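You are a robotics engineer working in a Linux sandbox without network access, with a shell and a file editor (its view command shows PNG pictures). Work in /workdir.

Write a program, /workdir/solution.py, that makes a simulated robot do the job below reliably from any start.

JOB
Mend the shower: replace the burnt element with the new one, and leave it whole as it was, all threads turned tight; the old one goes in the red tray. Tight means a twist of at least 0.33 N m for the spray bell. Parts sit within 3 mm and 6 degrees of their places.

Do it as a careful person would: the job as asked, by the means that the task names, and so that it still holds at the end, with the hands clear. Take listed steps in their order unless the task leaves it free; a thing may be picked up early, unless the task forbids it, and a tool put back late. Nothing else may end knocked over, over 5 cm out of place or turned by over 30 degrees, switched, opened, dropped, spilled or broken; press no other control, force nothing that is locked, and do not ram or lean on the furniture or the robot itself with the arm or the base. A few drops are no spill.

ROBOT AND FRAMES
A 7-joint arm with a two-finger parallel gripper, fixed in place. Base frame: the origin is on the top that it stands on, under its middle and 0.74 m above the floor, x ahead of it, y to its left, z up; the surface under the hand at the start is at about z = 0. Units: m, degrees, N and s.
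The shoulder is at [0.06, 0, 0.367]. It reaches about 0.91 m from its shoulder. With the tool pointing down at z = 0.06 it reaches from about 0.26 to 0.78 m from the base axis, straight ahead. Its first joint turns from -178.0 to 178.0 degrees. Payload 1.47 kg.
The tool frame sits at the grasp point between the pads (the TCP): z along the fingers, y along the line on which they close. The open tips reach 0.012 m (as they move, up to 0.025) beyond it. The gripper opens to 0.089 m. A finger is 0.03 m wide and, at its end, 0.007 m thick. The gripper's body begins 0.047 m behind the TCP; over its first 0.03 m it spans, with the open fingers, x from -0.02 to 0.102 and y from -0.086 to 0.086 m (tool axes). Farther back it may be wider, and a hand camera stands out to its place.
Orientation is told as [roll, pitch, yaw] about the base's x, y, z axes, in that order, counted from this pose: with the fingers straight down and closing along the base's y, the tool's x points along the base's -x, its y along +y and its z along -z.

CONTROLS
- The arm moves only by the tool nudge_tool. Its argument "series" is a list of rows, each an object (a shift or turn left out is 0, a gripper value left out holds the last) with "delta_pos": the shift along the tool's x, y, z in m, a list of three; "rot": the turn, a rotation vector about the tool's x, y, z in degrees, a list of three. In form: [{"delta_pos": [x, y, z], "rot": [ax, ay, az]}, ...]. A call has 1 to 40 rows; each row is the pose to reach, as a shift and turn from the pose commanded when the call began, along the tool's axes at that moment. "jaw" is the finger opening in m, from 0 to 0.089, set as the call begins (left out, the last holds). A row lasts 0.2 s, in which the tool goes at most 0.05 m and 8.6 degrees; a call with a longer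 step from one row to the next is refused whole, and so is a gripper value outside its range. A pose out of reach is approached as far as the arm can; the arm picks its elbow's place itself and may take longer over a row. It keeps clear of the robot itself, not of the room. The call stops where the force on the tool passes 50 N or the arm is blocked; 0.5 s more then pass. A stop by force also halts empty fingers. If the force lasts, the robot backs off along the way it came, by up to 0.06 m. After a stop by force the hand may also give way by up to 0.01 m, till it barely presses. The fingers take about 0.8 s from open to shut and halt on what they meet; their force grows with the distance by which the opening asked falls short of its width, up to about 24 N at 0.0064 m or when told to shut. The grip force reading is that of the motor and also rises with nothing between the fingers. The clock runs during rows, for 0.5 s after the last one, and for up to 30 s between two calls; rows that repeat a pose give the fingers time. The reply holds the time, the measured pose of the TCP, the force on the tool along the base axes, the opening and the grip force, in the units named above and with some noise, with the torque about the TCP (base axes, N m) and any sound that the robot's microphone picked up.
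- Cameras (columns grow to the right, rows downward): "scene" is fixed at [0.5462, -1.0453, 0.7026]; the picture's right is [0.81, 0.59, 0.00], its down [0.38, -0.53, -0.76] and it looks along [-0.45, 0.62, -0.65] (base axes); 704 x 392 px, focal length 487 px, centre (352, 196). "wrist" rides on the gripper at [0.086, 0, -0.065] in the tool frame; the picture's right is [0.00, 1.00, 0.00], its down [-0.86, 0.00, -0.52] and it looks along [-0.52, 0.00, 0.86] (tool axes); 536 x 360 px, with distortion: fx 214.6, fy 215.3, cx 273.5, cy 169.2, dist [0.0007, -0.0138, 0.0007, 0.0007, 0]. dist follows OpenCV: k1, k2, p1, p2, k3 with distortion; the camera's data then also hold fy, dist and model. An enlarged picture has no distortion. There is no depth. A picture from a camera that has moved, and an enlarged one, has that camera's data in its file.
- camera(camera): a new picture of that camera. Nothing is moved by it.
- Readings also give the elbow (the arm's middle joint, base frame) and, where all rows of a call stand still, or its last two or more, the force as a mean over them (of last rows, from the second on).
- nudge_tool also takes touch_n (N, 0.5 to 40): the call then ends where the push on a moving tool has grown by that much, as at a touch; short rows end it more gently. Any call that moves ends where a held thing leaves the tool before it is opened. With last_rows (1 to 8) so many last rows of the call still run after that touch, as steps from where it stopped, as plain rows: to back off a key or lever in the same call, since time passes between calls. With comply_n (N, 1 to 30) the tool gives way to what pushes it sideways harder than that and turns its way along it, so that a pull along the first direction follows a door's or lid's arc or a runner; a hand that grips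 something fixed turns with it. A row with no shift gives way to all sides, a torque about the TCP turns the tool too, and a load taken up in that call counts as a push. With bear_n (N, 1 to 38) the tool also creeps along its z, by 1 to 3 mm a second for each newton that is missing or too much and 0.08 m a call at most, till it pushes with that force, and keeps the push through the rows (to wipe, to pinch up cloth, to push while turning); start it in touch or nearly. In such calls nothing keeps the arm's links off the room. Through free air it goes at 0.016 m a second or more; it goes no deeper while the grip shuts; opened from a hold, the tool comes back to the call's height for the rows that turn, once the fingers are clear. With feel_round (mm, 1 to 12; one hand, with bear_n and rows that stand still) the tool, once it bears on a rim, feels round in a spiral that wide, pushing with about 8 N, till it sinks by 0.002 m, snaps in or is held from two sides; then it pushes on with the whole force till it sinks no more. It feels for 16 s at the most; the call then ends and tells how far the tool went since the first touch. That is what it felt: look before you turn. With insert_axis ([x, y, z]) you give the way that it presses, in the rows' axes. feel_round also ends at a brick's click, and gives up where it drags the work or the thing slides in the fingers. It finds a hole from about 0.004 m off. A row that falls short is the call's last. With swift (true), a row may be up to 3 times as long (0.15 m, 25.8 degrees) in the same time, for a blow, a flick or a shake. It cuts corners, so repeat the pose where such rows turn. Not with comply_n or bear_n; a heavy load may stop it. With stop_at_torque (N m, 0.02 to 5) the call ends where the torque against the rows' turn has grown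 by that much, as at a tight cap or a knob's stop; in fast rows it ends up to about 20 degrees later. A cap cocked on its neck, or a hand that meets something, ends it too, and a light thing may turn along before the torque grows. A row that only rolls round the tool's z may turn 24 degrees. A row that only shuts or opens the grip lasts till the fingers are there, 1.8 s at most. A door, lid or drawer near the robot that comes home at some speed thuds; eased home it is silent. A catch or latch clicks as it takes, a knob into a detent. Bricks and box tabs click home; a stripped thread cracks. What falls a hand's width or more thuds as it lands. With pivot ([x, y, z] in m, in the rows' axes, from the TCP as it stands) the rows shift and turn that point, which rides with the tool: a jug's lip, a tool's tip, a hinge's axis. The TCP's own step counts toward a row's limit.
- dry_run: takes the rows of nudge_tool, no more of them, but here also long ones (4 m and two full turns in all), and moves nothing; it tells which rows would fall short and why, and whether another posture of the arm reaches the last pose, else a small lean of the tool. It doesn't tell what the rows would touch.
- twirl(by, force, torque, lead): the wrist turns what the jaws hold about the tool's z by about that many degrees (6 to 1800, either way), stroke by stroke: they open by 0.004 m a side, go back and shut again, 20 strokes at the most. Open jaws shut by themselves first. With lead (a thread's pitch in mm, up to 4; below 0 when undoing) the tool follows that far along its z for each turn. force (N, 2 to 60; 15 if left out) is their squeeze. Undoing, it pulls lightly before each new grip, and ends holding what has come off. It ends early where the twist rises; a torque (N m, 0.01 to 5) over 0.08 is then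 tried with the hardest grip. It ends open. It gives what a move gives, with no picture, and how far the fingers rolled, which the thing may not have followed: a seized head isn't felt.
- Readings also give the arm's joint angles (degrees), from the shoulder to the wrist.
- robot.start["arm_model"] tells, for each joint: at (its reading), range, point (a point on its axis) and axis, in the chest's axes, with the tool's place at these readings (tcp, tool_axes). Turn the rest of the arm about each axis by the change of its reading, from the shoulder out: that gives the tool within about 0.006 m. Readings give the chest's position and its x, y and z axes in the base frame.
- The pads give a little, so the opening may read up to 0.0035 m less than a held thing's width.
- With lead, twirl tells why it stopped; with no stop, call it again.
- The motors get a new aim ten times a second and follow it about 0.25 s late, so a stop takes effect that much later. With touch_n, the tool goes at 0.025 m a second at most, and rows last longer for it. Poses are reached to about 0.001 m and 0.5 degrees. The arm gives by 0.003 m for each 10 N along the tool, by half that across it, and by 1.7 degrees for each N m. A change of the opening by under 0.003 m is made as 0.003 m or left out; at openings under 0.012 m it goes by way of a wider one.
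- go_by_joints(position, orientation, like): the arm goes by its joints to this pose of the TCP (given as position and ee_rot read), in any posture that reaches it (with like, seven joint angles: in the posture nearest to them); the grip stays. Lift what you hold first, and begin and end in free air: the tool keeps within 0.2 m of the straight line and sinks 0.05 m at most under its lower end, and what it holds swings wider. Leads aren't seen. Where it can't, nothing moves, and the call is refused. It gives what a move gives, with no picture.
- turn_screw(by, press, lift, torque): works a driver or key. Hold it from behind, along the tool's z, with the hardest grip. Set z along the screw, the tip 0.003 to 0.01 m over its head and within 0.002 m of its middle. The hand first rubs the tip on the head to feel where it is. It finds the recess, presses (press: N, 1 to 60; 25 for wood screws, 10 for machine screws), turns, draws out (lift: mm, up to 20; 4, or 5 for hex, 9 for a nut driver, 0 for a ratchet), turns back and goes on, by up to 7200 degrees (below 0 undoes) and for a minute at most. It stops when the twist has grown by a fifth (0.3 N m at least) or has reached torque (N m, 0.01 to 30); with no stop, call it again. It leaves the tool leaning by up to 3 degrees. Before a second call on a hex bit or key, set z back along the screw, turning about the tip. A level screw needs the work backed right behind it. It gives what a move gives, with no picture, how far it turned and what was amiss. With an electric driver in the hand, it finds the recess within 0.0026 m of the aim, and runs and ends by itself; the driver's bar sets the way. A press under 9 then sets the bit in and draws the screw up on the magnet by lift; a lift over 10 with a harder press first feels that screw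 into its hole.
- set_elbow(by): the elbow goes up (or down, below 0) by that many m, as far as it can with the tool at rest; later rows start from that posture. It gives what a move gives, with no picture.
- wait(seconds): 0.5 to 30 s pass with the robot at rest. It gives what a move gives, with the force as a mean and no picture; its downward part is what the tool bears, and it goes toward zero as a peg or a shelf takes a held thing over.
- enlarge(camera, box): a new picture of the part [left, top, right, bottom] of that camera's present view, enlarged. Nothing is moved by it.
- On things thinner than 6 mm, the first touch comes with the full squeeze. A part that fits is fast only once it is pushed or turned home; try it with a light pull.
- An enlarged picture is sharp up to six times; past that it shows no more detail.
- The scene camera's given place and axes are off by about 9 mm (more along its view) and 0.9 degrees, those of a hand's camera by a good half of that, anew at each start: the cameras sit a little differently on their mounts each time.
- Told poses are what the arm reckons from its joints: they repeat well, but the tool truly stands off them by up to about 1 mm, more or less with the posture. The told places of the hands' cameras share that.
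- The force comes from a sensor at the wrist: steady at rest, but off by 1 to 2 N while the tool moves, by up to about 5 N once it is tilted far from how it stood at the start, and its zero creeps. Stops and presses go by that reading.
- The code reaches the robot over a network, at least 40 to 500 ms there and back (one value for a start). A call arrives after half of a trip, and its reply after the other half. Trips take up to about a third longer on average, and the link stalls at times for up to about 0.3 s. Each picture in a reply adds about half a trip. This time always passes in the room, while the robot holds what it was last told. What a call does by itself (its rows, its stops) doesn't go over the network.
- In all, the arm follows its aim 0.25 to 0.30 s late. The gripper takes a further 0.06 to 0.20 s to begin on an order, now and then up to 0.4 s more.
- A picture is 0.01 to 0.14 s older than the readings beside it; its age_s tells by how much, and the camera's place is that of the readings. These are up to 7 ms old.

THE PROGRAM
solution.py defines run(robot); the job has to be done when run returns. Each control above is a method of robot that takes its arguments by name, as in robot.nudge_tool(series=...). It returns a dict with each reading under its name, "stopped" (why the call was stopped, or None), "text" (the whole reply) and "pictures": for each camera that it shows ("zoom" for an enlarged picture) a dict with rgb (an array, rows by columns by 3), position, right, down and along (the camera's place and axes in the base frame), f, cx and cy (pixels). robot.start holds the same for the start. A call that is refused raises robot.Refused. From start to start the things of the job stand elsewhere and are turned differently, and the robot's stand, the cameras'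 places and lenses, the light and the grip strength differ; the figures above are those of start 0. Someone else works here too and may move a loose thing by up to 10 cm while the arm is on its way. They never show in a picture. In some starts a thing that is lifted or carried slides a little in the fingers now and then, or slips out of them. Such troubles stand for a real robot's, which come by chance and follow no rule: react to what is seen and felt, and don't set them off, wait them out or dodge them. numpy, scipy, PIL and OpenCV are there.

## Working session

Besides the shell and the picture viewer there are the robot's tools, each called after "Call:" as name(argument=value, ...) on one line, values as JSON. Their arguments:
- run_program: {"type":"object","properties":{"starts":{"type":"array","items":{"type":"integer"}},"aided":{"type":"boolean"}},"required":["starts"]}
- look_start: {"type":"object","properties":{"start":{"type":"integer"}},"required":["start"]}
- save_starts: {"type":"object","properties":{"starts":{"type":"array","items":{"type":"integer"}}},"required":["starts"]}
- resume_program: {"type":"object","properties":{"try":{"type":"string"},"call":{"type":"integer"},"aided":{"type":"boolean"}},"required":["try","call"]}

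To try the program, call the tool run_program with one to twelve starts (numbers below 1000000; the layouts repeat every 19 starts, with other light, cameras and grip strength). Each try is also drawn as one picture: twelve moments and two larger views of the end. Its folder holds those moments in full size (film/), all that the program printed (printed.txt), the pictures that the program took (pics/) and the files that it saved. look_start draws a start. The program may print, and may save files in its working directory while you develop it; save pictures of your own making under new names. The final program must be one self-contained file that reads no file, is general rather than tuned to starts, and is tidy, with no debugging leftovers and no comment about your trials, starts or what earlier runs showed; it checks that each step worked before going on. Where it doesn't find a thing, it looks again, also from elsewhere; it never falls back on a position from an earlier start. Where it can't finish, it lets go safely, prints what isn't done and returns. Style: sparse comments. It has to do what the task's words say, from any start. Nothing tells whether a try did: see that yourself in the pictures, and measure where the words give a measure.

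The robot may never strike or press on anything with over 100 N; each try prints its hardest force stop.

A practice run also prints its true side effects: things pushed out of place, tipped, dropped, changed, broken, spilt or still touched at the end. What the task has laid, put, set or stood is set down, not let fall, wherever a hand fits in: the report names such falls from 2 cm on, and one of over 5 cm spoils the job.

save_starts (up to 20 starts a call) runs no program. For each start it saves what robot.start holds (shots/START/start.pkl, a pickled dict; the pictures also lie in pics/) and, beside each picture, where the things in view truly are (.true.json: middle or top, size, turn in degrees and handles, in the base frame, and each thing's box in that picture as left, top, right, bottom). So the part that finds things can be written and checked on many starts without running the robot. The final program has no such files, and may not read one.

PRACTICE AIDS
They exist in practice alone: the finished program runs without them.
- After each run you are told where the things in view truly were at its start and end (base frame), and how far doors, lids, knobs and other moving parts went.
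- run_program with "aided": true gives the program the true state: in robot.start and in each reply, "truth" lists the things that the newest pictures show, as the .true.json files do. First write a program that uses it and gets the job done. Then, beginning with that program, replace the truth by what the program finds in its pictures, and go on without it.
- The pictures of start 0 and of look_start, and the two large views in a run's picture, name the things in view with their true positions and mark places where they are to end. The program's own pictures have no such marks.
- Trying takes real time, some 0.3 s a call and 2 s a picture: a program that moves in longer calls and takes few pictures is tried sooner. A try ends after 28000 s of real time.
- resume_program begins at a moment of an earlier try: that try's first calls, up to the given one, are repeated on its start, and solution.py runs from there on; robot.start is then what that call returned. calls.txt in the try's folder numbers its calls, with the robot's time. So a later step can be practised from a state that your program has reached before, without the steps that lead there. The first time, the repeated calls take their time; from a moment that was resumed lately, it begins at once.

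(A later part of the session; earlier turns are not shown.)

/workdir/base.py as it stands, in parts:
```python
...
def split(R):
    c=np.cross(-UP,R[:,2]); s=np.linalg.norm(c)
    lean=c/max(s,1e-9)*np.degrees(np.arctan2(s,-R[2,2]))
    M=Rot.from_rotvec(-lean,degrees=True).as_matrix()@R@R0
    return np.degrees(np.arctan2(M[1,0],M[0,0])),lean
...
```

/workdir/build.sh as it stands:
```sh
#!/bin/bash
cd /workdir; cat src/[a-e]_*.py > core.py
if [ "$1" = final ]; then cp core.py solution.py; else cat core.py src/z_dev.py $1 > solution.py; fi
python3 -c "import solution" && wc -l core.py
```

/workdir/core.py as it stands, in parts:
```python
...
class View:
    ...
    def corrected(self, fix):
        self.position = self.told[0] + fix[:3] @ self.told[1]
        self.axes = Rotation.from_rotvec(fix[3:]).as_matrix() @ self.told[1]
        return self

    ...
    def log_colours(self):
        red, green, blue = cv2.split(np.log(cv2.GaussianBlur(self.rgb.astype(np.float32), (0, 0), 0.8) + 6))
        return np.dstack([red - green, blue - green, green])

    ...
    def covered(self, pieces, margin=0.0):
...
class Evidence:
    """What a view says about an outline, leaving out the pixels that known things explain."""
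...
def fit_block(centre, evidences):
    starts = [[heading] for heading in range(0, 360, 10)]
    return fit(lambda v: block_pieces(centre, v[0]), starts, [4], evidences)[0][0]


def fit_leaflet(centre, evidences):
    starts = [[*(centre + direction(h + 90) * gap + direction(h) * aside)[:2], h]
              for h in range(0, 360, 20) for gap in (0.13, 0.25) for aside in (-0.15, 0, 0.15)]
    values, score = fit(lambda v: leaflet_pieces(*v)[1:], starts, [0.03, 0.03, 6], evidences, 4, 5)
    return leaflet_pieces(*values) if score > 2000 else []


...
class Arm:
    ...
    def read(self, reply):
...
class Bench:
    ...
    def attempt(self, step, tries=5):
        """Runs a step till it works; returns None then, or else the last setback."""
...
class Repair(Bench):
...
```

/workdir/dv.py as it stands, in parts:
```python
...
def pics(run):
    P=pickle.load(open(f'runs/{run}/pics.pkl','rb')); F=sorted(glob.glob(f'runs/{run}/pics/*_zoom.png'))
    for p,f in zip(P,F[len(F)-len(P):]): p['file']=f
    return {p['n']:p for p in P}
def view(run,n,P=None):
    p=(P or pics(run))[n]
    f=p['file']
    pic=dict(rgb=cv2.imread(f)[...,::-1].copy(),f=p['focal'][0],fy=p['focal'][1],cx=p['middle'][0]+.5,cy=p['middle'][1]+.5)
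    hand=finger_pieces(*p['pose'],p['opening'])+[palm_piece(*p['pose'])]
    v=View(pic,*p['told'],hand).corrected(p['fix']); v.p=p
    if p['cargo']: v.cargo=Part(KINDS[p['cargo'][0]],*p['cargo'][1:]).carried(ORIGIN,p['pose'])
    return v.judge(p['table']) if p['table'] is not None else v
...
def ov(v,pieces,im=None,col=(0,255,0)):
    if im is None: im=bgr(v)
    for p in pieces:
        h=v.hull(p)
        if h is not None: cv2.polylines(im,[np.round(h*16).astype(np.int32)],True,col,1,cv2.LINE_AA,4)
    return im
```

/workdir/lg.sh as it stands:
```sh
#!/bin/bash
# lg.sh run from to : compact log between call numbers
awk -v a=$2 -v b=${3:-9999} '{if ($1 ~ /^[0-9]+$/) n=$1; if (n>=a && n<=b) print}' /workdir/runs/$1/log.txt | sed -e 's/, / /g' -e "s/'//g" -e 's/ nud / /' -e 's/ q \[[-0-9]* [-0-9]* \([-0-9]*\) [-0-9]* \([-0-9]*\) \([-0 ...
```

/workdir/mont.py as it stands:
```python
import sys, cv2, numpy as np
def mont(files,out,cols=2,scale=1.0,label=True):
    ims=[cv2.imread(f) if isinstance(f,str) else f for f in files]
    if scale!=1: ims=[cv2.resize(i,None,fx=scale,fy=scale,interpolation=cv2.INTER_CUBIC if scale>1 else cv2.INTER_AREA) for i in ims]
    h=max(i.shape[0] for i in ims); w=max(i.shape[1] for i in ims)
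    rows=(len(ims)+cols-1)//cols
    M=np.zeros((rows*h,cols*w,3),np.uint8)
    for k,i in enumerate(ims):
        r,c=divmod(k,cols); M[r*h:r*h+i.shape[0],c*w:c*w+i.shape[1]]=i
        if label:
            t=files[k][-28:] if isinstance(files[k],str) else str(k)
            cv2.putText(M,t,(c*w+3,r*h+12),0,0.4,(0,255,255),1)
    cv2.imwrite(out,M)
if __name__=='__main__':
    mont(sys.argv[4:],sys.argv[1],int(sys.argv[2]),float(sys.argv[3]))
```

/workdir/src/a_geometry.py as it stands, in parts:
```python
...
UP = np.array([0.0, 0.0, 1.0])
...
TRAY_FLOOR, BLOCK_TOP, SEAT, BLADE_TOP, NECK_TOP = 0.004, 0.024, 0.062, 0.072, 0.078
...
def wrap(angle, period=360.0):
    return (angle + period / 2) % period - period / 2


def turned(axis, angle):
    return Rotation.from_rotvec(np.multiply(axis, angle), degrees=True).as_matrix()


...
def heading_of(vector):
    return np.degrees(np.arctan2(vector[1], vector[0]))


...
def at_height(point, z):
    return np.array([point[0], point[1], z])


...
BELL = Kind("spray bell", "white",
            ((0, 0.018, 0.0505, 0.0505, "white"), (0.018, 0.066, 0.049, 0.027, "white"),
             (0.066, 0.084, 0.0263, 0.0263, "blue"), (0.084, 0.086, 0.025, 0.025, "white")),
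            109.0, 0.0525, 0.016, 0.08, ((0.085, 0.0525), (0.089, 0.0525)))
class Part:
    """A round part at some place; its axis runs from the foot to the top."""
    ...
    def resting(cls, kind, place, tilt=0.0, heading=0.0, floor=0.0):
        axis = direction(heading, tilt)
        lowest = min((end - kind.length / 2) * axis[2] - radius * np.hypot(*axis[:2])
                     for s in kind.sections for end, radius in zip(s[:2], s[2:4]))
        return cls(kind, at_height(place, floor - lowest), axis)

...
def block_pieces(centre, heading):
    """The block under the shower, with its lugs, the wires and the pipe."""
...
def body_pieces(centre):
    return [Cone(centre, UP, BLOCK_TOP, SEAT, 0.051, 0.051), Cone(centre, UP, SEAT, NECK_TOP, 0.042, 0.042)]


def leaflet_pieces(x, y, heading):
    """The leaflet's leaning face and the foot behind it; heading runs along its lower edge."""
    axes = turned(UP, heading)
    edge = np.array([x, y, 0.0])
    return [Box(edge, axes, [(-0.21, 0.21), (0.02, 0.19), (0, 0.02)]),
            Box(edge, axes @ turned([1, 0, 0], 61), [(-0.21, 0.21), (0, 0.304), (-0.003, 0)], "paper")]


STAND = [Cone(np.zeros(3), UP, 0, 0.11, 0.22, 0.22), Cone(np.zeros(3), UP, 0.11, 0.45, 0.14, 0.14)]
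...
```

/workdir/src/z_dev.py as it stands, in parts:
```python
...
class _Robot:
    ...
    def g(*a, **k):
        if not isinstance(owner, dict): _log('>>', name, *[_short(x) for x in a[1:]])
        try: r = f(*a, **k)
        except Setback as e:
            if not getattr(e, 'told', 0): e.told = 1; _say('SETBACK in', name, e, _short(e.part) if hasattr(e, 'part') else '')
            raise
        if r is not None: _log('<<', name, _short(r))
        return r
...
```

```bash
cd /workdir && W=200 ./lg.sh 015_start14 187 197 | grep "^[0-9]"; echo; cat runs/01[5-9]*/log.txt | grep "S [123]: touch" | cut -c1-150 | head -20;  cat > t_lf.py <<'EOF'
from dv import *
import sys,re
run=sys.argv[1]; P=pics(run)
L=open(f'runs/{run}/log.txt').read()
m=re.findall(r'<< calibrate \(\[(.*?)\],\[(.*?)\]',L)[-1]; fix=np.array(m[0].split(),float); sh=at_height(np.array(m[1].split(),float),0)
W=[n for n,p in P.items() if not p['args']][1:4]
views=[view(run,n,P).corrected(fix) for n in W]
known=body_pieces(sh)+Part.resting(BELL,sh,floor=SEAT).pieces+STAND
ev=[Evidence(v,known) for v in views]
lf=fit_leaflet(sh,ev); print(W,lf[1].centre,heading_of(lf[1].axes[:,0]),P[W[-1]]['truth'].get('shower leaflet'))
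if len(sys.argv)>2: cv2.imwrite('v/a.png',np.hstack([ov(v,lf) for v in views]))
EOF
python3 t_lf.py 019_start21 1; W=330 ./lg.sh 019_start21 219 230 | grep -v "fit_part\|enlarge\|hover T"
```

```text
187 336.4 4  [-0.0189 -0.4033 0.0652] [-0.1 0.1 19.6] F [-0.3 0.1 -0.6] T -0.03 o 0.0444 q -1,1,16,58 
188 342.4 24  [-0.0192 -0.3999 0.0655] [0.1 -0.1 -161.5] F [-0.1 0.2 -0.3] T -0.02 o 0.0444 q 32,-41,22,-89 
189 343.4 15 {touch_n: 3.0} [-0.0193 -0.4 0.0652] [0.1 -0.1 -161.6] F [-0.2 0.3 -0.5] T -0.01 o 0.0444 q 32,-41,22,-89 S 2: touch; the commanded pose now lies on the rows line as far along as the tool
190 344.6 3  [-0.0191 -0.3993 0.069] [0.1 -0.1 -161.6] F [-0.44 0.26 -0.54] T -0.02 o 0.0444 q 33,-40,22,-90 
191 346.0 4  [-0.0188 -0.3992 0.0992] [0.1 -0.1 -161.6] F [-0.3 0.2 -0.5] T -0.01 o 0.0444 q 40,-32,26,-95 
192 349.9 16  [0.2406 -0.5792 0.0994] [0.2 -0.2 -161.5] F [-0.4 0.2 -0.5] T 0.0 o 0.0444 q 35,-35,49,-70 
193 353.3 26 {touch_n: 3.0} [0.2406 -0.5791 0.0631] [0.2 -0.1 -161.5] F [-0.2 0.2 -0.3] T -0.01 o 0.0444 q 32,-37,46,-69 S 14: touch; the commanded pose now lies on the rows line as far along as the t
194 354.4 22 {touch_n: 3.0} [0.2408 -0.58 0.0631] [0.2 -0.1 -161.5] F [-0.4 0.3 -0.4] T -0.02 o 0.0444 q 32,-37,46,-69 S 3: touch; the commanded pose now lies on the rows line as far along as the tool
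195 355.6 1 {jaw: 0.0624} [0.2409 -0.58 0.0631] [0.2 -0.1 -161.5] F [-0.35 0.19 -0.17] T -0.01 o 0.0624 q 32,-37,46,-69 
196 357.4 6  [0.2403 -0.5795 0.1134] [0.2 -0.1 -161.5] F [-0.2 0.2 -0.3] T -0.02 o 0.0627 q 34,-33,50,-71 
197 361.2 15  [0.2402 -0.5802 0.1582] [0.0 0.0 107.1] F [-0.3 0.3 -0.2] T 0.0 o 0.0624 q 20,-16,51,10 

189 343.4 nud 15 {'touch_n': 3.0} [-0.0193, -0.4, 0.0652] [0.1, -0.1, -161.6] F [-0.2, 0.3, -0.5] T -0.01 o 0.0444 q [-139, 27, 32, 138, -41, 22, -89]
194 354.4 nud 22 {'touch_n': 3.0} [0.2408, -0.58, 0.0631] [0.2, -0.1, -161.5] F [-0.4, 0.3, -0.4] T -0.02 o 0.0444 q [-98, 54, 32, 90, -37, 46, -69] S
130 286.5 nud 18 {'touch_n': 3.0} [0.409, -0.4944, 0.0848] [-0.2, -40.5, -145.5] F [-0.4, 0.4, 0.2] T 0.06 o 0.0248 q [-34, 54, -10, 82, -35, 60, -53]
[5, 8, 11] [ 0.601  -0.1767  0.1322] -1.0000000000000029 {'name': 'shower leaflet', 'centre': [0.423, -0.109, 0.133], 'size': [0.42, 0.193, 0.265], 'yaw': -52.0, 'tilt': 0, 'foot_top_z': [0.0, 0.265]}
<< inspect <spray bell [ 446.4 -386.1   39.6] t109 h-140>
>> close_on <spray bell [ 446.4 -386.1   39.6] t109 h-140> <grasp w0.0525 o0.072 c0.00 spin90 lean62>
220 408.9 1 {jaw: 0.0725} [0.3769 -0.4479 0.0576] [-0.3 61.7 -139.8] F [0.17 0.28 0.15] T -0.01 o 0.0723 q 35,20,67,-130 
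221 410.0 2  [0.3936 -0.4315 0.0457] [-0.3 61.7 -139.8] F [0.1 0.0 0.2] T 0.01 o 0.0723 q 36,21,63,-130 
222 412.5 9 {touch_n: 6} [0.4111 -0.4172 0.0348] [-0.3 61.7 -139.8] F [0.1 -0.1 0.4] T 0.04 o 0.0723 q 36,21,60,-130 
223 414.3 1 {jaw: 0.0} [0.411 -0.4169 0.0345] [-0.3 61.7 -139.8] F [0.05 -0.04 0.51] T 0.02 o 0.0528 q 36,21,60,-130 
224 415.8 4  [0.4106 -0.4169 0.0641] [-0.4 61.7 -139.8] F [0.0 0.2 -0.5] T -0.01 o 0.0528 q 38,21,61,-128 
<< take <grasp w0.0525 o0.072 c0.00 spin90 lean62>
225 417.1 3  [0.4109 -0.4165 0.084] [-0.4 61.7 -139.8] F [0.0 0.2 -0.4] T -0.01 o 0.0528 q 39,22,61,-128 
226 420.8 15  [0.4382 -0.3951 0.1299] [-0.5 -47.2 -139.2] F [-0.1 0.3 -0.4] T 0.02 o 0.0528 q -7,-42,67,-44 
>> set_down ([ 0.4376 -0.3935  0.0897],.)
227 421.8 2  [0.4383 -0.3949 0.1303] [-0.5 -47.1 -139.1] F [-0.13 0.25 -0.23] T 0.01 o 0.0528 q -7,-42,67,-44 
228 425.7 18 {touch_n: 3.0} [0.4383 -0.3945 0.0907] [-0.5 -47.3 -139.2] F [-0.1 0.5 1.3] T 0.04 o 0.0528 q -7,-43,64,-42 S 16: touch; the commanded pose now lies on the rows line as far along as the tool got the wrist leant on something up to 6 N
>> let_go
229 427.0 1 {jaw: 0.0708} [0.4375 -0.3948 0.0909] [-0.5 -47.2 -139.1] F [-0.02 0.48 0.6] T 0.04 o 0.0707 q -7,-43,64,-42 
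230 428.8 6  [0.4653 -0.3708 0.1249] [-0.5 -47.2 -139.1] F [-0.1 0.2 0.3] T 0.03 o 0.0707 q -6,-40,70,-43 
>> inspect <spray bell [ 429.6 -400.4   43.7] t0 h19>
```

```bash
cd /workdir && cat > t_lf.py <<'EOF'
from dv import *
import sys,re,glob
def setup(run):
    P=pics(run); L=open(f'runs/{run}/log.txt').read()
    m=re.findall(r'<< calibrate \(\[(.*?)\],\[(.*?)\]',L)[-1]; fix=np.array(m[0].split(),float); sh=at_height(np.array(m[1].split(),float),0)
    W=[n for n,p in P.items() if not p['args']][1:4]
    views=[view(run,n,P).corrected(fix) for n in W]
    known=body_pieces(sh)+Part.resting(BELL,sh,floor=SEAT).pieces+STAND
    bh=fit_block(sh,[Evidence(v,known) for v in views])
    known+=[p for p in block_pieces(sh,bh) if p.tone!='tan']
    t=next((p['truth']['shower leaflet'] for p in P.values() if 'shower leaflet' in p['truth']),None)
    return sh,views,[Evidence(v,known) for v in views],t
if __name__=='__main__':
  ims=[]
  for d in sorted(sum([glob.glob('runs/'+a) for a in sys.argv[1:]],[])):
    run=d[5:]; sh,views,ev,t=setup(run)
    lf=fit_leaflet(sh,ev)
    if not lf: print(run,'none'); continue
    h=heading_of(lf[1].axes[:,0]); off=(lf[1].centre-t['centre'])@lf[0].axes
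    print(run,'dh %.0f'%wrap(h-t['yaw'],180),'along %.0f across %.0f'%tuple(off[:2]*1000))
    ims.append(np.hstack([cv2.resize(ov(v,lf),(400,268)) for v in views]))
  cv2.imwrite('v/a.png',np.vstack(ims[:4]))
EOF
python3 t_lf.py '015_*' '019_start1*' '019_start3*' 019_start22;  python3 t_lf.py 019_start21 019_start24
```

```text
015_start1 dh 1 along 1 across -19
015_start10 dh -1 along 1 across -18
015_start12 dh -1 along 2 across -19
015_start13 dh 1 along 41 across -16
015_start14 dh 1 along 0 across -21
019_start21 dh 51 along 179 across -65
019_start24 dh 24 along 104 across -13Traceback (most recent call last):
  File "/workdir/t_lf.py", line 16, in <module>
    run=d[5:]; sh,views,ev,t=setup(run)
                             ~~~~~^^^^^
  File "/workdir/t_lf.py", line 9, in setup
    bh=fit_block(sh,[Evidence(v,known) for v in views])
  File "/workdir/core.py", line 488, in fit_block
    return fit(lambda v: block_pieces(centre, v[0]), starts, [4], evidences)[0][0]
           ~~~^^^^^^^^^^^^^^^^^^^^^^^^^^^^^^^^^^^^^^^^^^^^^^^^^^^^^^^^^^^^^^
  File "/workdir/core.py", line 406, in fit
    for values in sorted(np.array(starts, float), key=score)[-keep:]:
                  ~~~~~~^^^^^^^^^^^^^^^^^^^^^^^^^^^^^^^^^^^^
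  File "/workdir/core.py", line 401, in score
    return sum(evidence.score(pieces) for evidence in evidences)
  File "/workdir/core.py", line 401, in <genexpr>
    return sum(evidence.score(pieces) for evidence in evidences)
               ~~~~~~~~~~~~~~^^^^^^^^
  File "/workdir/core.py", line 373, in score
    return sum(float(self.tones[piece.tone][window][labels == number].sum())
               for number, piece in enumerate(pieces, 1) if piece.tone)
  File "/workdir/core.py", line 373, in <genexpr>
    return sum(float(self.tones[piece.tone][window][labels == number].sum())
                     ~~~~~~~~~~^^^^^^^^^^^^
KeyError: 'tan'
```

View /workdir/v/a.png

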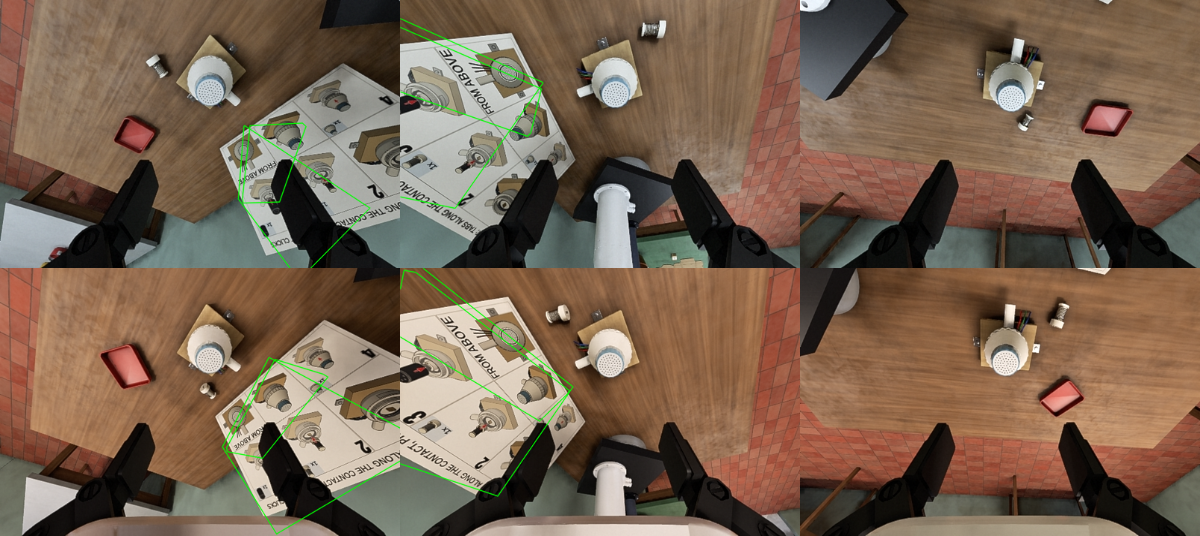

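```bash
cd /workdir && python3 - <<'EOF'
from t_lf import *
ims=[]
for run in ('019_start21','019_start24','015_start13'):
    sh,views,ev,t=setup(run)
    row=[]
    for v in views[:2]:
        red, blue, light = cv2.split(v.log_colours() - np.float32(v.p['table']))
        grey, hue = (blue - red) / 0.63, red + 0.9 * blue
        plain = (np.abs(grey) < 0.25) & (np.abs(hue) < 0.06)
        l0=np.clip(np.median(light[plain]),-.5,.5); g0=np.median(grey[plain])
        c=np.array(t['centre']); ax=turned(UP,t['yaw'])
        m=v.covered(leaflet_pieces(*(c-ax[:,1]*0.0965*np.sign((c-sh)@ax[:,1]))[:2],t['yaw']+(0 if (c-sh)@ax[:,1]>0 else 180))[1:])&~v.covered(v.hand,0.004)
        if m.sum()>100: print(run,'table',np.round(v.p['table'],2),'l0 %.2f g0 %.2f'%(l0,g0),'paper light',np.percentile(light[m]-l0,[25,50,75]).round(2),'grey',np.percentile(grey[m]-g0,[25,50,75]).round(2),'hue',np.percentile(hue[m],[25,50,75]).round(2))
        row+= [cv2.resize(bgr(v),(300,200)),cv2.resize(g(v.tones['paper']),(300,200))]
    ims.append(np.hstack(row))
cv2.imwrite('v/a.png',np.vstack(ims))
EOF
```

```text
019_start21 table [ 0.19 -0.22  4.8 ] l0 -0.10 g0 -0.03 paper light [0.11 0.36 0.49] grey [0.56 0.64 0.66] hue [-0.06 -0.04 -0.03]
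019_start21 table [ 0.19 -0.22  4.8 ] l0 -0.14 g0 -0.10 paper light [0.33 0.56 0.64] grey [0.67 0.72 0.74] hue [-0.05 -0.04 -0.03]
019_start24 table [ 0.31 -0.32  4.69] l0 0.05 g0 -0.01 paper light [0.18 0.41 0.57] grey [0.58 0.71 0.76] hue [-0.06 -0.04 -0.04]
019_start24 table [ 0.31 -0.32  4.69] l0 -0.03 g0 -0.11 paper light [0.4  0.65 0.71] grey [0.73 0.85 0.87] hue [-0.05 -0.04 -0.04]
015_start13 table [ 0.19 -0.18  4.84] l0 -0.03 g0 0.00 paper light [0.36 0.56 0.61] grey [0.56 0.61 0.62] hue [-0.04 -0.03 -0.03]
015_start13 table [ 0.19 -0.18  4.84] l0 -0.14 g0 -0.07 paper light [0.49 0.67 0.71] grey [0.65 0.69 0.7 ] hue [-0.04 -0.03 -0.03]
```

View /workdir/v/a.png

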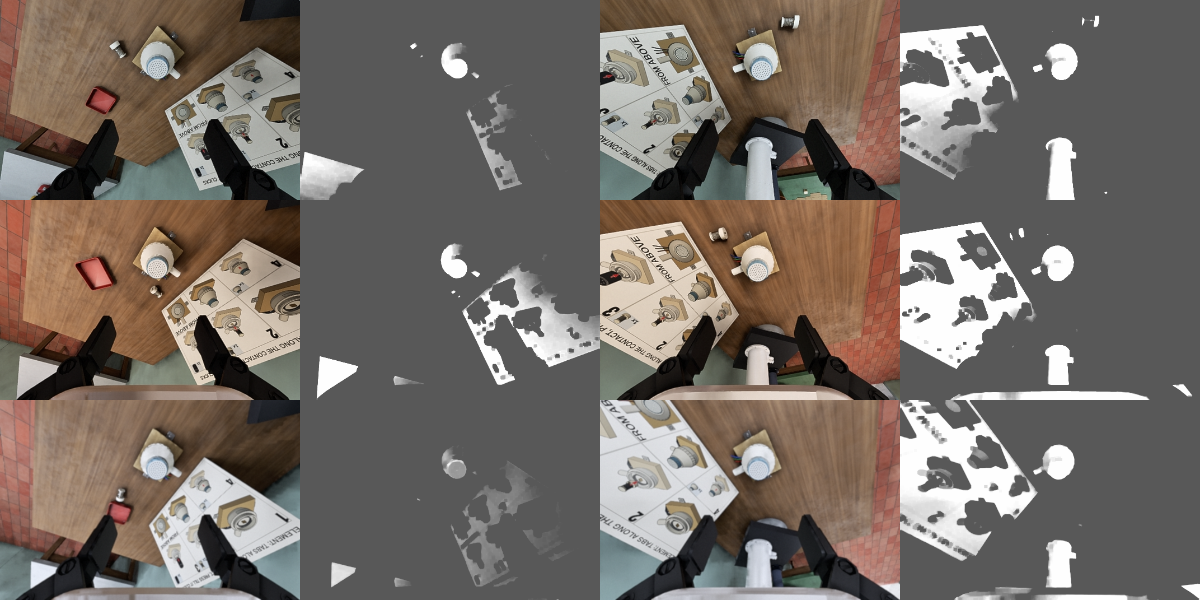

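```bash
cd /workdir && cat > hook_survey.py <<'EOF'

def _run(robot):
    job = Repair(robot)
    r = job.attempt(job.survey, 2)
    if r: print('survey failed', r)
EOF
./build.sh hook_survey.py
```

```text
1493 core.py
```

Call:
run_program(starts=[40,41,42,43,44,45,46,47,48,49,50,51], aided=true)

```text
start 40: the program ran to its end; ended at 26 s after 17 calls; force stops 0; side effects: none; picture: runs/020_start40/film.png
truly, at the start (base frame, m): new element middle [0.186, -0.478, 0.015], turned 25.0 degrees; spray bell middle [0.219, -0.346, 0.105], turned -45.0 degrees; scrap tray top [0.392, -0.617, 0.004], turned -42.0 degrees; shower leaflet middle [0.423, -0.109, 0.133], turned -52.0 degrees
truly, at the end (base frame, m): new element middle [0.186, -0.478, 0.015], turned 25.0 degrees; spray bell middle [0.219, -0.346, 0.105], turned -45.0 degrees; scrap tray top [0.392, -0.617, 0.004], turned -42.0 degrees; shower leaflet middle [0.423, -0.109, 0.133], turned -52.0 degrees; red tray middle [0.392, -0.617, 0.011], turned -42.0 degrees

start 41: the program ran to its end; ended at 35 s after 19 calls; force stops 0; side effects: none; picture: runs/020_start41/film.png
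truly, at the start (base frame, m): new element middle [0.4, -0.458, 0.015], turned -123.0 degrees; spray bell middle [0.29, -0.346, 0.105], turned -45.0 degrees; scrap tray top [0.468, -0.585, 0.004], turned -14.0 degrees; shower leaflet middle [0.413, -0.154, 0.133], turned -53.0 degrees; red tray middle [0.468, -0.585, 0.011], turned -14.0 degrees
truly, at the end (base frame, m): new element middle [0.4, -0.458, 0.015], turned -123.0 degrees; spray bell middle [0.29, -0.346, 0.105], turned -45.0 degrees; scrap tray top [0.468, -0.585, 0.004], turned -14.0 degrees; shower leaflet middle [0.413, -0.154, 0.133], turned -53.0 degrees; red tray middle [0.468, -0.585, 0.011], turned -14.0 degrees

start 42: the program ran to its end; ended at 25 s after 17 calls; force stops 0; side effects: none; picture: runs/020_start42/film.png
truly, at the start (base frame, m): new element middle [0.348, -0.537, 0.015], turned -110.0 degrees; spray bell middle [0.184, -0.452, 0.105], turned -45.0 degrees; scrap tray top [0.265, -0.631, 0.004], turned -26.0 degrees
truly, at the end (base frame, m): new element middle [0.348, -0.537, 0.015], turned -110.0 degrees; spray bell middle [0.184, -0.452, 0.105], turned -45.0 degrees; scrap tray top [0.265, -0.631, 0.004], turned -26.0 degrees; red tray middle [0.265, -0.631, 0.011], turned -26.0 degrees; shower leaflet middle [0.357, -0.264, 0.133], turned -61.0 degrees

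start 43: the program ran to its end; ended at 32 s after 17 calls; force stops 0; side effects: none; picture: runs/020_start43/film.png
truly, at the start (base frame, m): new element middle [0.365, -0.444, 0.015], turned 33.0 degrees; spray bell middle [0.219, -0.417, 0.105], turned -45.0 degrees; scrap tray top [0.25, -0.668, 0.004], turned 6.0 degrees
truly, at the end (base frame, m): new element middle [0.365, -0.444, 0.015], turned 33.0 degrees; spray bell middle [0.219, -0.417, 0.105], turned -45.0 degrees; scrap tray top [0.25, -0.668, 0.004], turned 6.0 degrees; shower leaflet middle [0.418, -0.216, 0.133], turned -49.0 degrees; red tray middle [0.25, -0.668, 0.011], turned 6.0 degrees

start 44: the program ran to its end; ended at 32 s after 21 calls; force stops 0; side effects: none; picture: runs/020_start44/film.png
truly, at the start (base frame, m): new element middle [0.402, -0.449, 0.015], turned -74.0 degrees; spray bell middle [0.29, -0.417, 0.105], turned -45.0 degrees; scrap tray top [0.458, -0.57, 0.004], turned 157.0 degrees
truly, at the end (base frame, m): new element middle [0.402, -0.449, 0.015], turned -74.0 degrees; spray bell middle [0.29, -0.417, 0.105], turned -45.0 degrees; scrap tray top [0.458, -0.57, 0.004], turned 157.0 degrees; shower leaflet middle [0.544, -0.327, 0.133], turned -35.0 degrees; red tray middle [0.458, -0.57, 0.011], turned 157.0 degrees

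start 45: the program ran to its end; ended at 22 s after 17 calls; force stops 0; side effects: none; picture: runs/020_start45/film.png
truly, at the start (base frame, m): new element middle [0.419, -0.535, 0.015], turned 103.0 degrees; spray bell middle [0.29, -0.488, 0.105], turned -45.0 degrees; scrap tray top [0.594, -0.615, 0.004], turned -52.0 degrees; shower leaflet middle [0.452, -0.289, 0.133], turned -61.0 degrees
truly, at the end (base frame, m): new element middle [0.419, -0.535, 0.015], turned 103.0 degrees; spray bell middle [0.29, -0.488, 0.105], turned -45.0 degrees; scrap tray top [0.594, -0.615, 0.004], turned -52.0 degrees; shower leaflet middle [0.452, -0.289, 0.133], turned -61.0 degrees; red tray middle [0.594, -0.615, 0.011], turned -52.0 degrees

start 46: the program ran to its end; ended at 28 s after 17 calls; force stops 0; side effects: none; picture: runs/020_start46/film.png
truly, at the start (base frame, m): new element middle [0.731, -0.331, 0.015], turned -2.0 degrees; spray bell middle [0.45, -0.24, 0.105], turned 0.0 degrees; scrap tray top [0.723, -0.224, 0.004], turned -18.0 degrees
truly, at the end (base frame, m): new element middle [0.731, -0.331, 0.015], turned -2.0 degrees; spray bell middle [0.45, -0.24, 0.105], turned 0.0 degrees; scrap tray top [0.723, -0.224, 0.004], turned -18.0 degrees; shower leaflet middle [0.542, 0.033, 0.133], turned 16.0 degrees; red tray middle [0.723, -0.224, 0.011], turned -18.0 degrees

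start 47: the program ran to its end; ended at 31 s after 19 calls; force stops 0; side effects: none; picture: runs/020_start47/film.png
truly, at the start (base frame, m): new element middle [0.222, -0.548, 0.015], turned -123.0 degrees; spray bell middle [0.29, -0.417, 0.105], turned -45.0 degrees; scrap tray top [0.382, -0.621, 0.004], turned -85.0 degrees; shower leaflet middle [0.474, -0.23, 0.133], turned -42.0 degrees; red tray middle [0.382, -0.621, 0.011], turned -85.0 degrees
truly, at the end (base frame, m): new element middle [0.222, -0.548, 0.015], turned -123.0 degrees; spray bell middle [0.29, -0.417, 0.105], turned -45.0 degrees; scrap tray top [0.382, -0.621, 0.004], turned -85.0 degrees; shower leaflet middle [0.474, -0.23, 0.133], turned -42.0 degrees; red tray middle [0.382, -0.621, 0.011], turned -85.0 degrees

start 48: the program ran to its end; ended at 37 s after 19 calls; force stops 0; side effects: none; picture: runs/020_start48/film.png
truly, at the start (base frame, m): new element middle [0.526, 0.347, 0.015], turned 17.0 degrees; spray bell middle [0.573, 0.276, 0.105], turned -135.0 degrees; scrap tray top [0.401, 0.106, 0.004], turned 164.0 degrees
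truly, at the end (base frame, m): new element middle [0.526, 0.347, 0.015], turned 17.0 degrees; spray bell middle [0.573, 0.276, 0.105], turned -135.0 degrees; scrap tray top [0.401, 0.106, 0.004], turned 164.0 degrees; shower leaflet middle [0.704, 0.048, 0.133], turned -143.0 degrees; red tray middle [0.401, 0.106, 0.011], turned 164.0 degrees

start 49: the program ran to its end; ended at 31 s after 19 calls; force stops 0; side effects: none; picture: runs/020_start49/film.png
truly, at the start (base frame, m): new element middle [0.284, -0.458, 0.015], turned -135.0 degrees; spray bell middle [0.219, -0.346, 0.105], turned -45.0 degrees; scrap tray top [0.442, -0.494, 0.004], turned -36.0 degrees; shower leaflet middle [0.423, -0.195, 0.133], turned -39.0 degrees
truly, at the end (base frame, m): new element middle [0.284, -0.458, 0.015], turned -135.0 degrees; spray bell middle [0.219, -0.346, 0.105], turned -45.0 degrees; scrap tray top [0.442, -0.494, 0.004], turned -36.0 degrees; shower leaflet middle [0.423, -0.195, 0.133], turned -39.0 degrees; red tray middle [0.442, -0.494, 0.011], turned -36.0 degrees

start 50: the program ran to its end; ended at 30 s after 19 calls; force stops 0; side effects: none; picture: runs/020_start50/film.png
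truly, at the start (base frame, m): new element middle [0.084, -0.481, 0.015], turned -85.0 degrees; spray bell middle [0.149, -0.417, 0.105], turned -45.0 degrees; scrap tray top [0.304, -0.66, 0.004], turned -71.0 degrees
truly, at the end (base frame, m): new element middle [0.084, -0.481, 0.015], turned -85.0 degrees; spray bell middle [0.149, -0.417, 0.105], turned -45.0 degrees; scrap tray top [0.304, -0.66, 0.004], turned -71.0 degrees; shower leaflet middle [0.33, -0.315, 0.133], turned -46.0 degrees; red tray middle [0.304, -0.66, 0.011], turned -71.0 degrees

start 51: the program ran to its end; ended at 29 s after 17 calls; force stops 0; side effects: none; picture: runs/020_start51/film.png
truly, at the start (base frame, m): new element middle [0.302, -0.571, 0.015], turned 149.0 degrees; spray bell middle [0.184, -0.382, 0.105], turned -45.0 degrees; scrap tray top [0.403, -0.628, 0.004], turned -37.0 degrees; shower leaflet middle [0.439, -0.289, 0.133], turned -44.0 degrees
truly, at the end (base frame, m): new element middle [0.302, -0.571, 0.015], turned 149.0 degrees; spray bell middle [0.184, -0.382, 0.105], turned -45.0 degrees; scrap tray top [0.403, -0.628, 0.004], turned -37.0 degrees; shower leaflet middle [0.439, -0.289, 0.133], turned -44.0 degrees; red tray middle [0.403, -0.628, 0.011], turned -37.0 degrees
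```

Call:
run_program(starts=[52,53,54,55,56,57,58,59,60,61,62,63], aided=true)

```text
start 52: the program ran to its end; ended at 26 s after 17 calls; force stops 0; side effects: none; picture: runs/021_start52/film.png
truly, at the start (base frame, m): new element middle [0.277, -0.517, 0.015], turned 26.0 degrees; spray bell middle [0.255, -0.382, 0.105], turned -45.0 degrees; scrap tray top [0.414, -0.547, 0.004], turned -54.0 degrees; shower leaflet middle [0.552, -0.261, 0.133], turned -29.0 degrees
truly, at the end (base frame, m): new element middle [0.277, -0.517, 0.015], turned 26.0 degrees; spray bell middle [0.255, -0.382, 0.105], turned -45.0 degrees; scrap tray top [0.414, -0.547, 0.004], turned -54.0 degrees; red tray middle [0.414, -0.547, 0.011], turned -54.0 degrees; shower leaflet middle [0.552, -0.261, 0.133], turned -29.0 degrees

start 53: the program ran to its end; ended at 32 s after 17 calls; force stops 0; side effects: none; picture: runs/021_start53/film.png
truly, at the start (base frame, m): new element middle [0.308, -0.47, 0.015], turned -58.0 degrees; spray bell middle [0.219, -0.417, 0.105], turned -45.0 degrees; scrap tray top [0.373, -0.574, 0.004], turned 43.0 degrees; shower leaflet middle [0.47, -0.315, 0.133], turned -33.0 degrees
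truly, at the end (base frame, m): new element middle [0.308, -0.47, 0.015], turned -58.0 degrees; spray bell middle [0.219, -0.417, 0.105], turned -45.0 degrees; scrap tray top [0.373, -0.574, 0.004], turned 43.0 degrees; red tray middle [0.373, -0.574, 0.011], turned 43.0 degrees; shower leaflet middle [0.47, -0.315, 0.133], turned -33.0 degrees

start 54: the program ran to its end; ended at 27 s after 17 calls; force stops 0; side effects: none; picture: runs/021_start54/film.png
truly, at the start (base frame, m): new element middle [0.657, -0.197, 0.015], turned 107.0 degrees; spray bell middle [0.5, -0.24, 0.105], turned 0.0 degrees; scrap tray top [0.821, -0.168, 0.004], turned -24.0 degrees; shower leaflet middle [0.571, 0.021, 0.133], turned -2.0 degrees
truly, at the end (base frame, m): new element middle [0.657, -0.197, 0.015], turned 107.0 degrees; spray bell middle [0.5, -0.24, 0.105], turned 0.0 degrees; scrap tray top [0.821, -0.168, 0.004], turned -24.0 degrees; shower leaflet middle [0.571, 0.021, 0.133], turned -2.0 degrees; red tray middle [0.821, -0.168, 0.011], turned -24.0 degrees

start 55: the program ran to its end; ended at 36 s after 19 calls; force stops 0; side effects: none; picture: runs/021_start55/film.png
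truly, at the start (base frame, m): new element middle [0.344, -0.505, 0.015], turned -156.0 degrees; spray bell middle [0.148, -0.417, 0.105], turned -45.0 degrees; scrap tray top [0.245, -0.599, 0.004], turned -26.0 degrees; shower leaflet middle [0.337, -0.268, 0.133], turned -41.0 degrees
truly, at the end (base frame, m): new element middle [0.344, -0.505, 0.015], turned -156.0 degrees; spray bell middle [0.148, -0.417, 0.105], turned -45.0 degrees; scrap tray top [0.245, -0.599, 0.004], turned -26.0 degrees; shower leaflet middle [0.337, -0.268, 0.133], turned -41.0 degrees; red tray middle [0.245, -0.599, 0.011], turned -26.0 degrees

start 56: the program ran to its end; ended at 29 s after 17 calls; force stops 0; side effects: none; picture: runs/021_start56/film.png
truly, at the start (base frame, m): new element middle [0.337, -0.564, 0.015], turned 170.0 degrees; spray bell middle [0.29, -0.346, 0.105], turned -45.0 degrees; scrap tray top [0.454, -0.45, 0.004], turned 4.0 degrees
truly, at the end (base frame, m): new element middle [0.337, -0.564, 0.015], turned 170.0 degrees; spray bell middle [0.29, -0.346, 0.105], turned -45.0 degrees; scrap tray top [0.454, -0.45, 0.004], turned 4.0 degrees; red tray middle [0.454, -0.45, 0.011], turned 4.0 degrees; shower leaflet middle [0.586, -0.243, 0.133], turned -38.0 degrees

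start 57: the program ran to its end; ended at 28 s after 17 calls; force stops 0; side effects: none; picture: runs/021_start57/film.png
truly, at the start (base frame, m): new element middle [0.128, -0.567, 0.015], turned -64.0 degrees; spray bell middle [0.219, -0.488, 0.105], turned -45.0 degrees; scrap tray top [0.301, -0.647, 0.004], turned 48.0 degrees
truly, at the end (base frame, m): new element middle [0.128, -0.567, 0.015], turned -64.0 degrees; spray bell middle [0.219, -0.488, 0.105], turned -45.0 degrees; scrap tray top [0.301, -0.647, 0.004], turned 48.0 degrees; red tray middle [0.301, -0.647, 0.011], turned 48.0 degrees; shower leaflet middle [0.427, -0.304, 0.133], turned -38.0 degrees

start 58: the program ran to its end; ended at 27 s after 17 calls; force stops 0; side effects: none; picture: runs/021_start58/film.png
truly, at the start (base frame, m): new element middle [0.323, -0.521, 0.015], turned -179.0 degrees; spray bell middle [0.184, -0.382, 0.105], turned -45.0 degrees; scrap tray top [0.409, -0.603, 0.004], turned -64.0 degrees; shower leaflet middle [0.352, -0.143, 0.133], turned -40.0 degrees
truly, at the end (base frame, m): new element middle [0.323, -0.521, 0.015], turned -179.0 degrees; spray bell middle [0.184, -0.382, 0.105], turned -45.0 degrees; scrap tray top [0.409, -0.603, 0.004], turned -64.0 degrees; shower leaflet middle [0.352, -0.143, 0.133], turned -40.0 degrees; red tray middle [0.409, -0.603, 0.011], turned -64.0 degrees

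start 59: the program ran to its end; ended at 27 s after 17 calls; force stops 0; side effects: none; picture: runs/021_start59/film.png
truly, at the start (base frame, m): new element middle [0.186, -0.478, 0.015], turned 25.0 degrees; spray bell middle [0.219, -0.346, 0.105], turned -45.0 degrees; scrap tray top [0.392, -0.617, 0.004], turned -42.0 degrees; shower leaflet middle [0.423, -0.109, 0.133], turned -52.0 degrees
truly, at the end (base frame, m): new element middle [0.186, -0.478, 0.015], turned 25.0 degrees; spray bell middle [0.219, -0.346, 0.105], turned -45.0 degrees; scrap tray top [0.392, -0.617, 0.004], turned -42.0 degrees; shower leaflet middle [0.423, -0.109, 0.133], turned -52.0 degrees; red tray middle [0.392, -0.617, 0.011], turned -42.0 degrees

start 60: the program ran to its end; ended at 24 s after 17 calls; force stops 0; side effects: none; picture: runs/021_start60/film.png
truly, at the start (base frame, m): new element middle [0.4, -0.458, 0.015], turned -123.0 degrees; spray bell middle [0.29, -0.346, 0.105], turned -45.0 degrees; scrap tray top [0.468, -0.585, 0.004], turned -14.0 degrees
truly, at the end (base frame, m): new element middle [0.4, -0.458, 0.015], turned -123.0 degrees; spray bell middle [0.29, -0.346, 0.105], turned -45.0 degrees; scrap tray top [0.468, -0.585, 0.004], turned -14.0 degrees; shower leaflet middle [0.413, -0.154, 0.133], turned -53.0 degrees; red tray middle [0.468, -0.585, 0.011], turned -14.0 degrees

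start 61: the program ran to its end; ended at 26 s after 17 calls; force stops 0; side effects: none; picture: runs/021_start61/film.png
truly, at the start (base frame, m): new element middle [0.348, -0.537, 0.015], turned -110.0 degrees; spray bell middle [0.184, -0.452, 0.105], turned -45.0 degrees; scrap tray top [0.265, -0.631, 0.004], turned -26.0 degrees
truly, at the end (base frame, m): new element middle [0.348, -0.537, 0.015], turned -110.0 degrees; spray bell middle [0.184, -0.452, 0.105], turned -45.0 degrees; scrap tray top [0.265, -0.631, 0.004], turned -26.0 degrees; red tray middle [0.265, -0.631, 0.011], turned -26.0 degrees; shower leaflet middle [0.357, -0.264, 0.133], turned -61.0 degrees

start 62: the program ran to its end; ended at 30 s after 17 calls; force stops 0; side effects: none; picture: runs/021_start62/film.png
truly, at the start (base frame, m): new element middle [0.365, -0.444, 0.015], turned 33.0 degrees; spray bell middle [0.219, -0.417, 0.105], turned -45.0 degrees; scrap tray top [0.25, -0.668, 0.004], turned 6.0 degrees; shower leaflet middle [0.418, -0.216, 0.133], turned -49.0 degrees
truly, at the end (base frame, m): new element middle [0.365, -0.444, 0.015], turned 33.0 degrees; spray bell middle [0.219, -0.417, 0.105], turned -45.0 degrees; scrap tray top [0.25, -0.668, 0.004], turned 6.0 degrees; shower leaflet middle [0.418, -0.216, 0.133], turned -49.0 degrees; red tray middle [0.25, -0.668, 0.011], turned 6.0 degrees

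start 63: the program ran to its end; ended at 24 s after 17 calls; force stops 0; side effects: none; picture: runs/021_start63/film.png
truly, at the start (base frame, m): new element middle [0.402, -0.449, 0.015], turned -74.0 degrees; spray bell middle [0.29, -0.417, 0.105], turned -45.0 degrees; scrap tray top [0.458, -0.57, 0.004], turned 157.0 degrees
truly, at the end (base frame, m): new element middle [0.402, -0.449, 0.015], turned -74.0 degrees; spray bell middle [0.29, -0.417, 0.105], turned -45.0 degrees; scrap tray top [0.458, -0.57, 0.004], turned 157.0 degrees; shower leaflet middle [0.544, -0.327, 0.133], turned -35.0 degrees; red tray middle [0.458, -0.57, 0.011], turned 157.0 degrees
```

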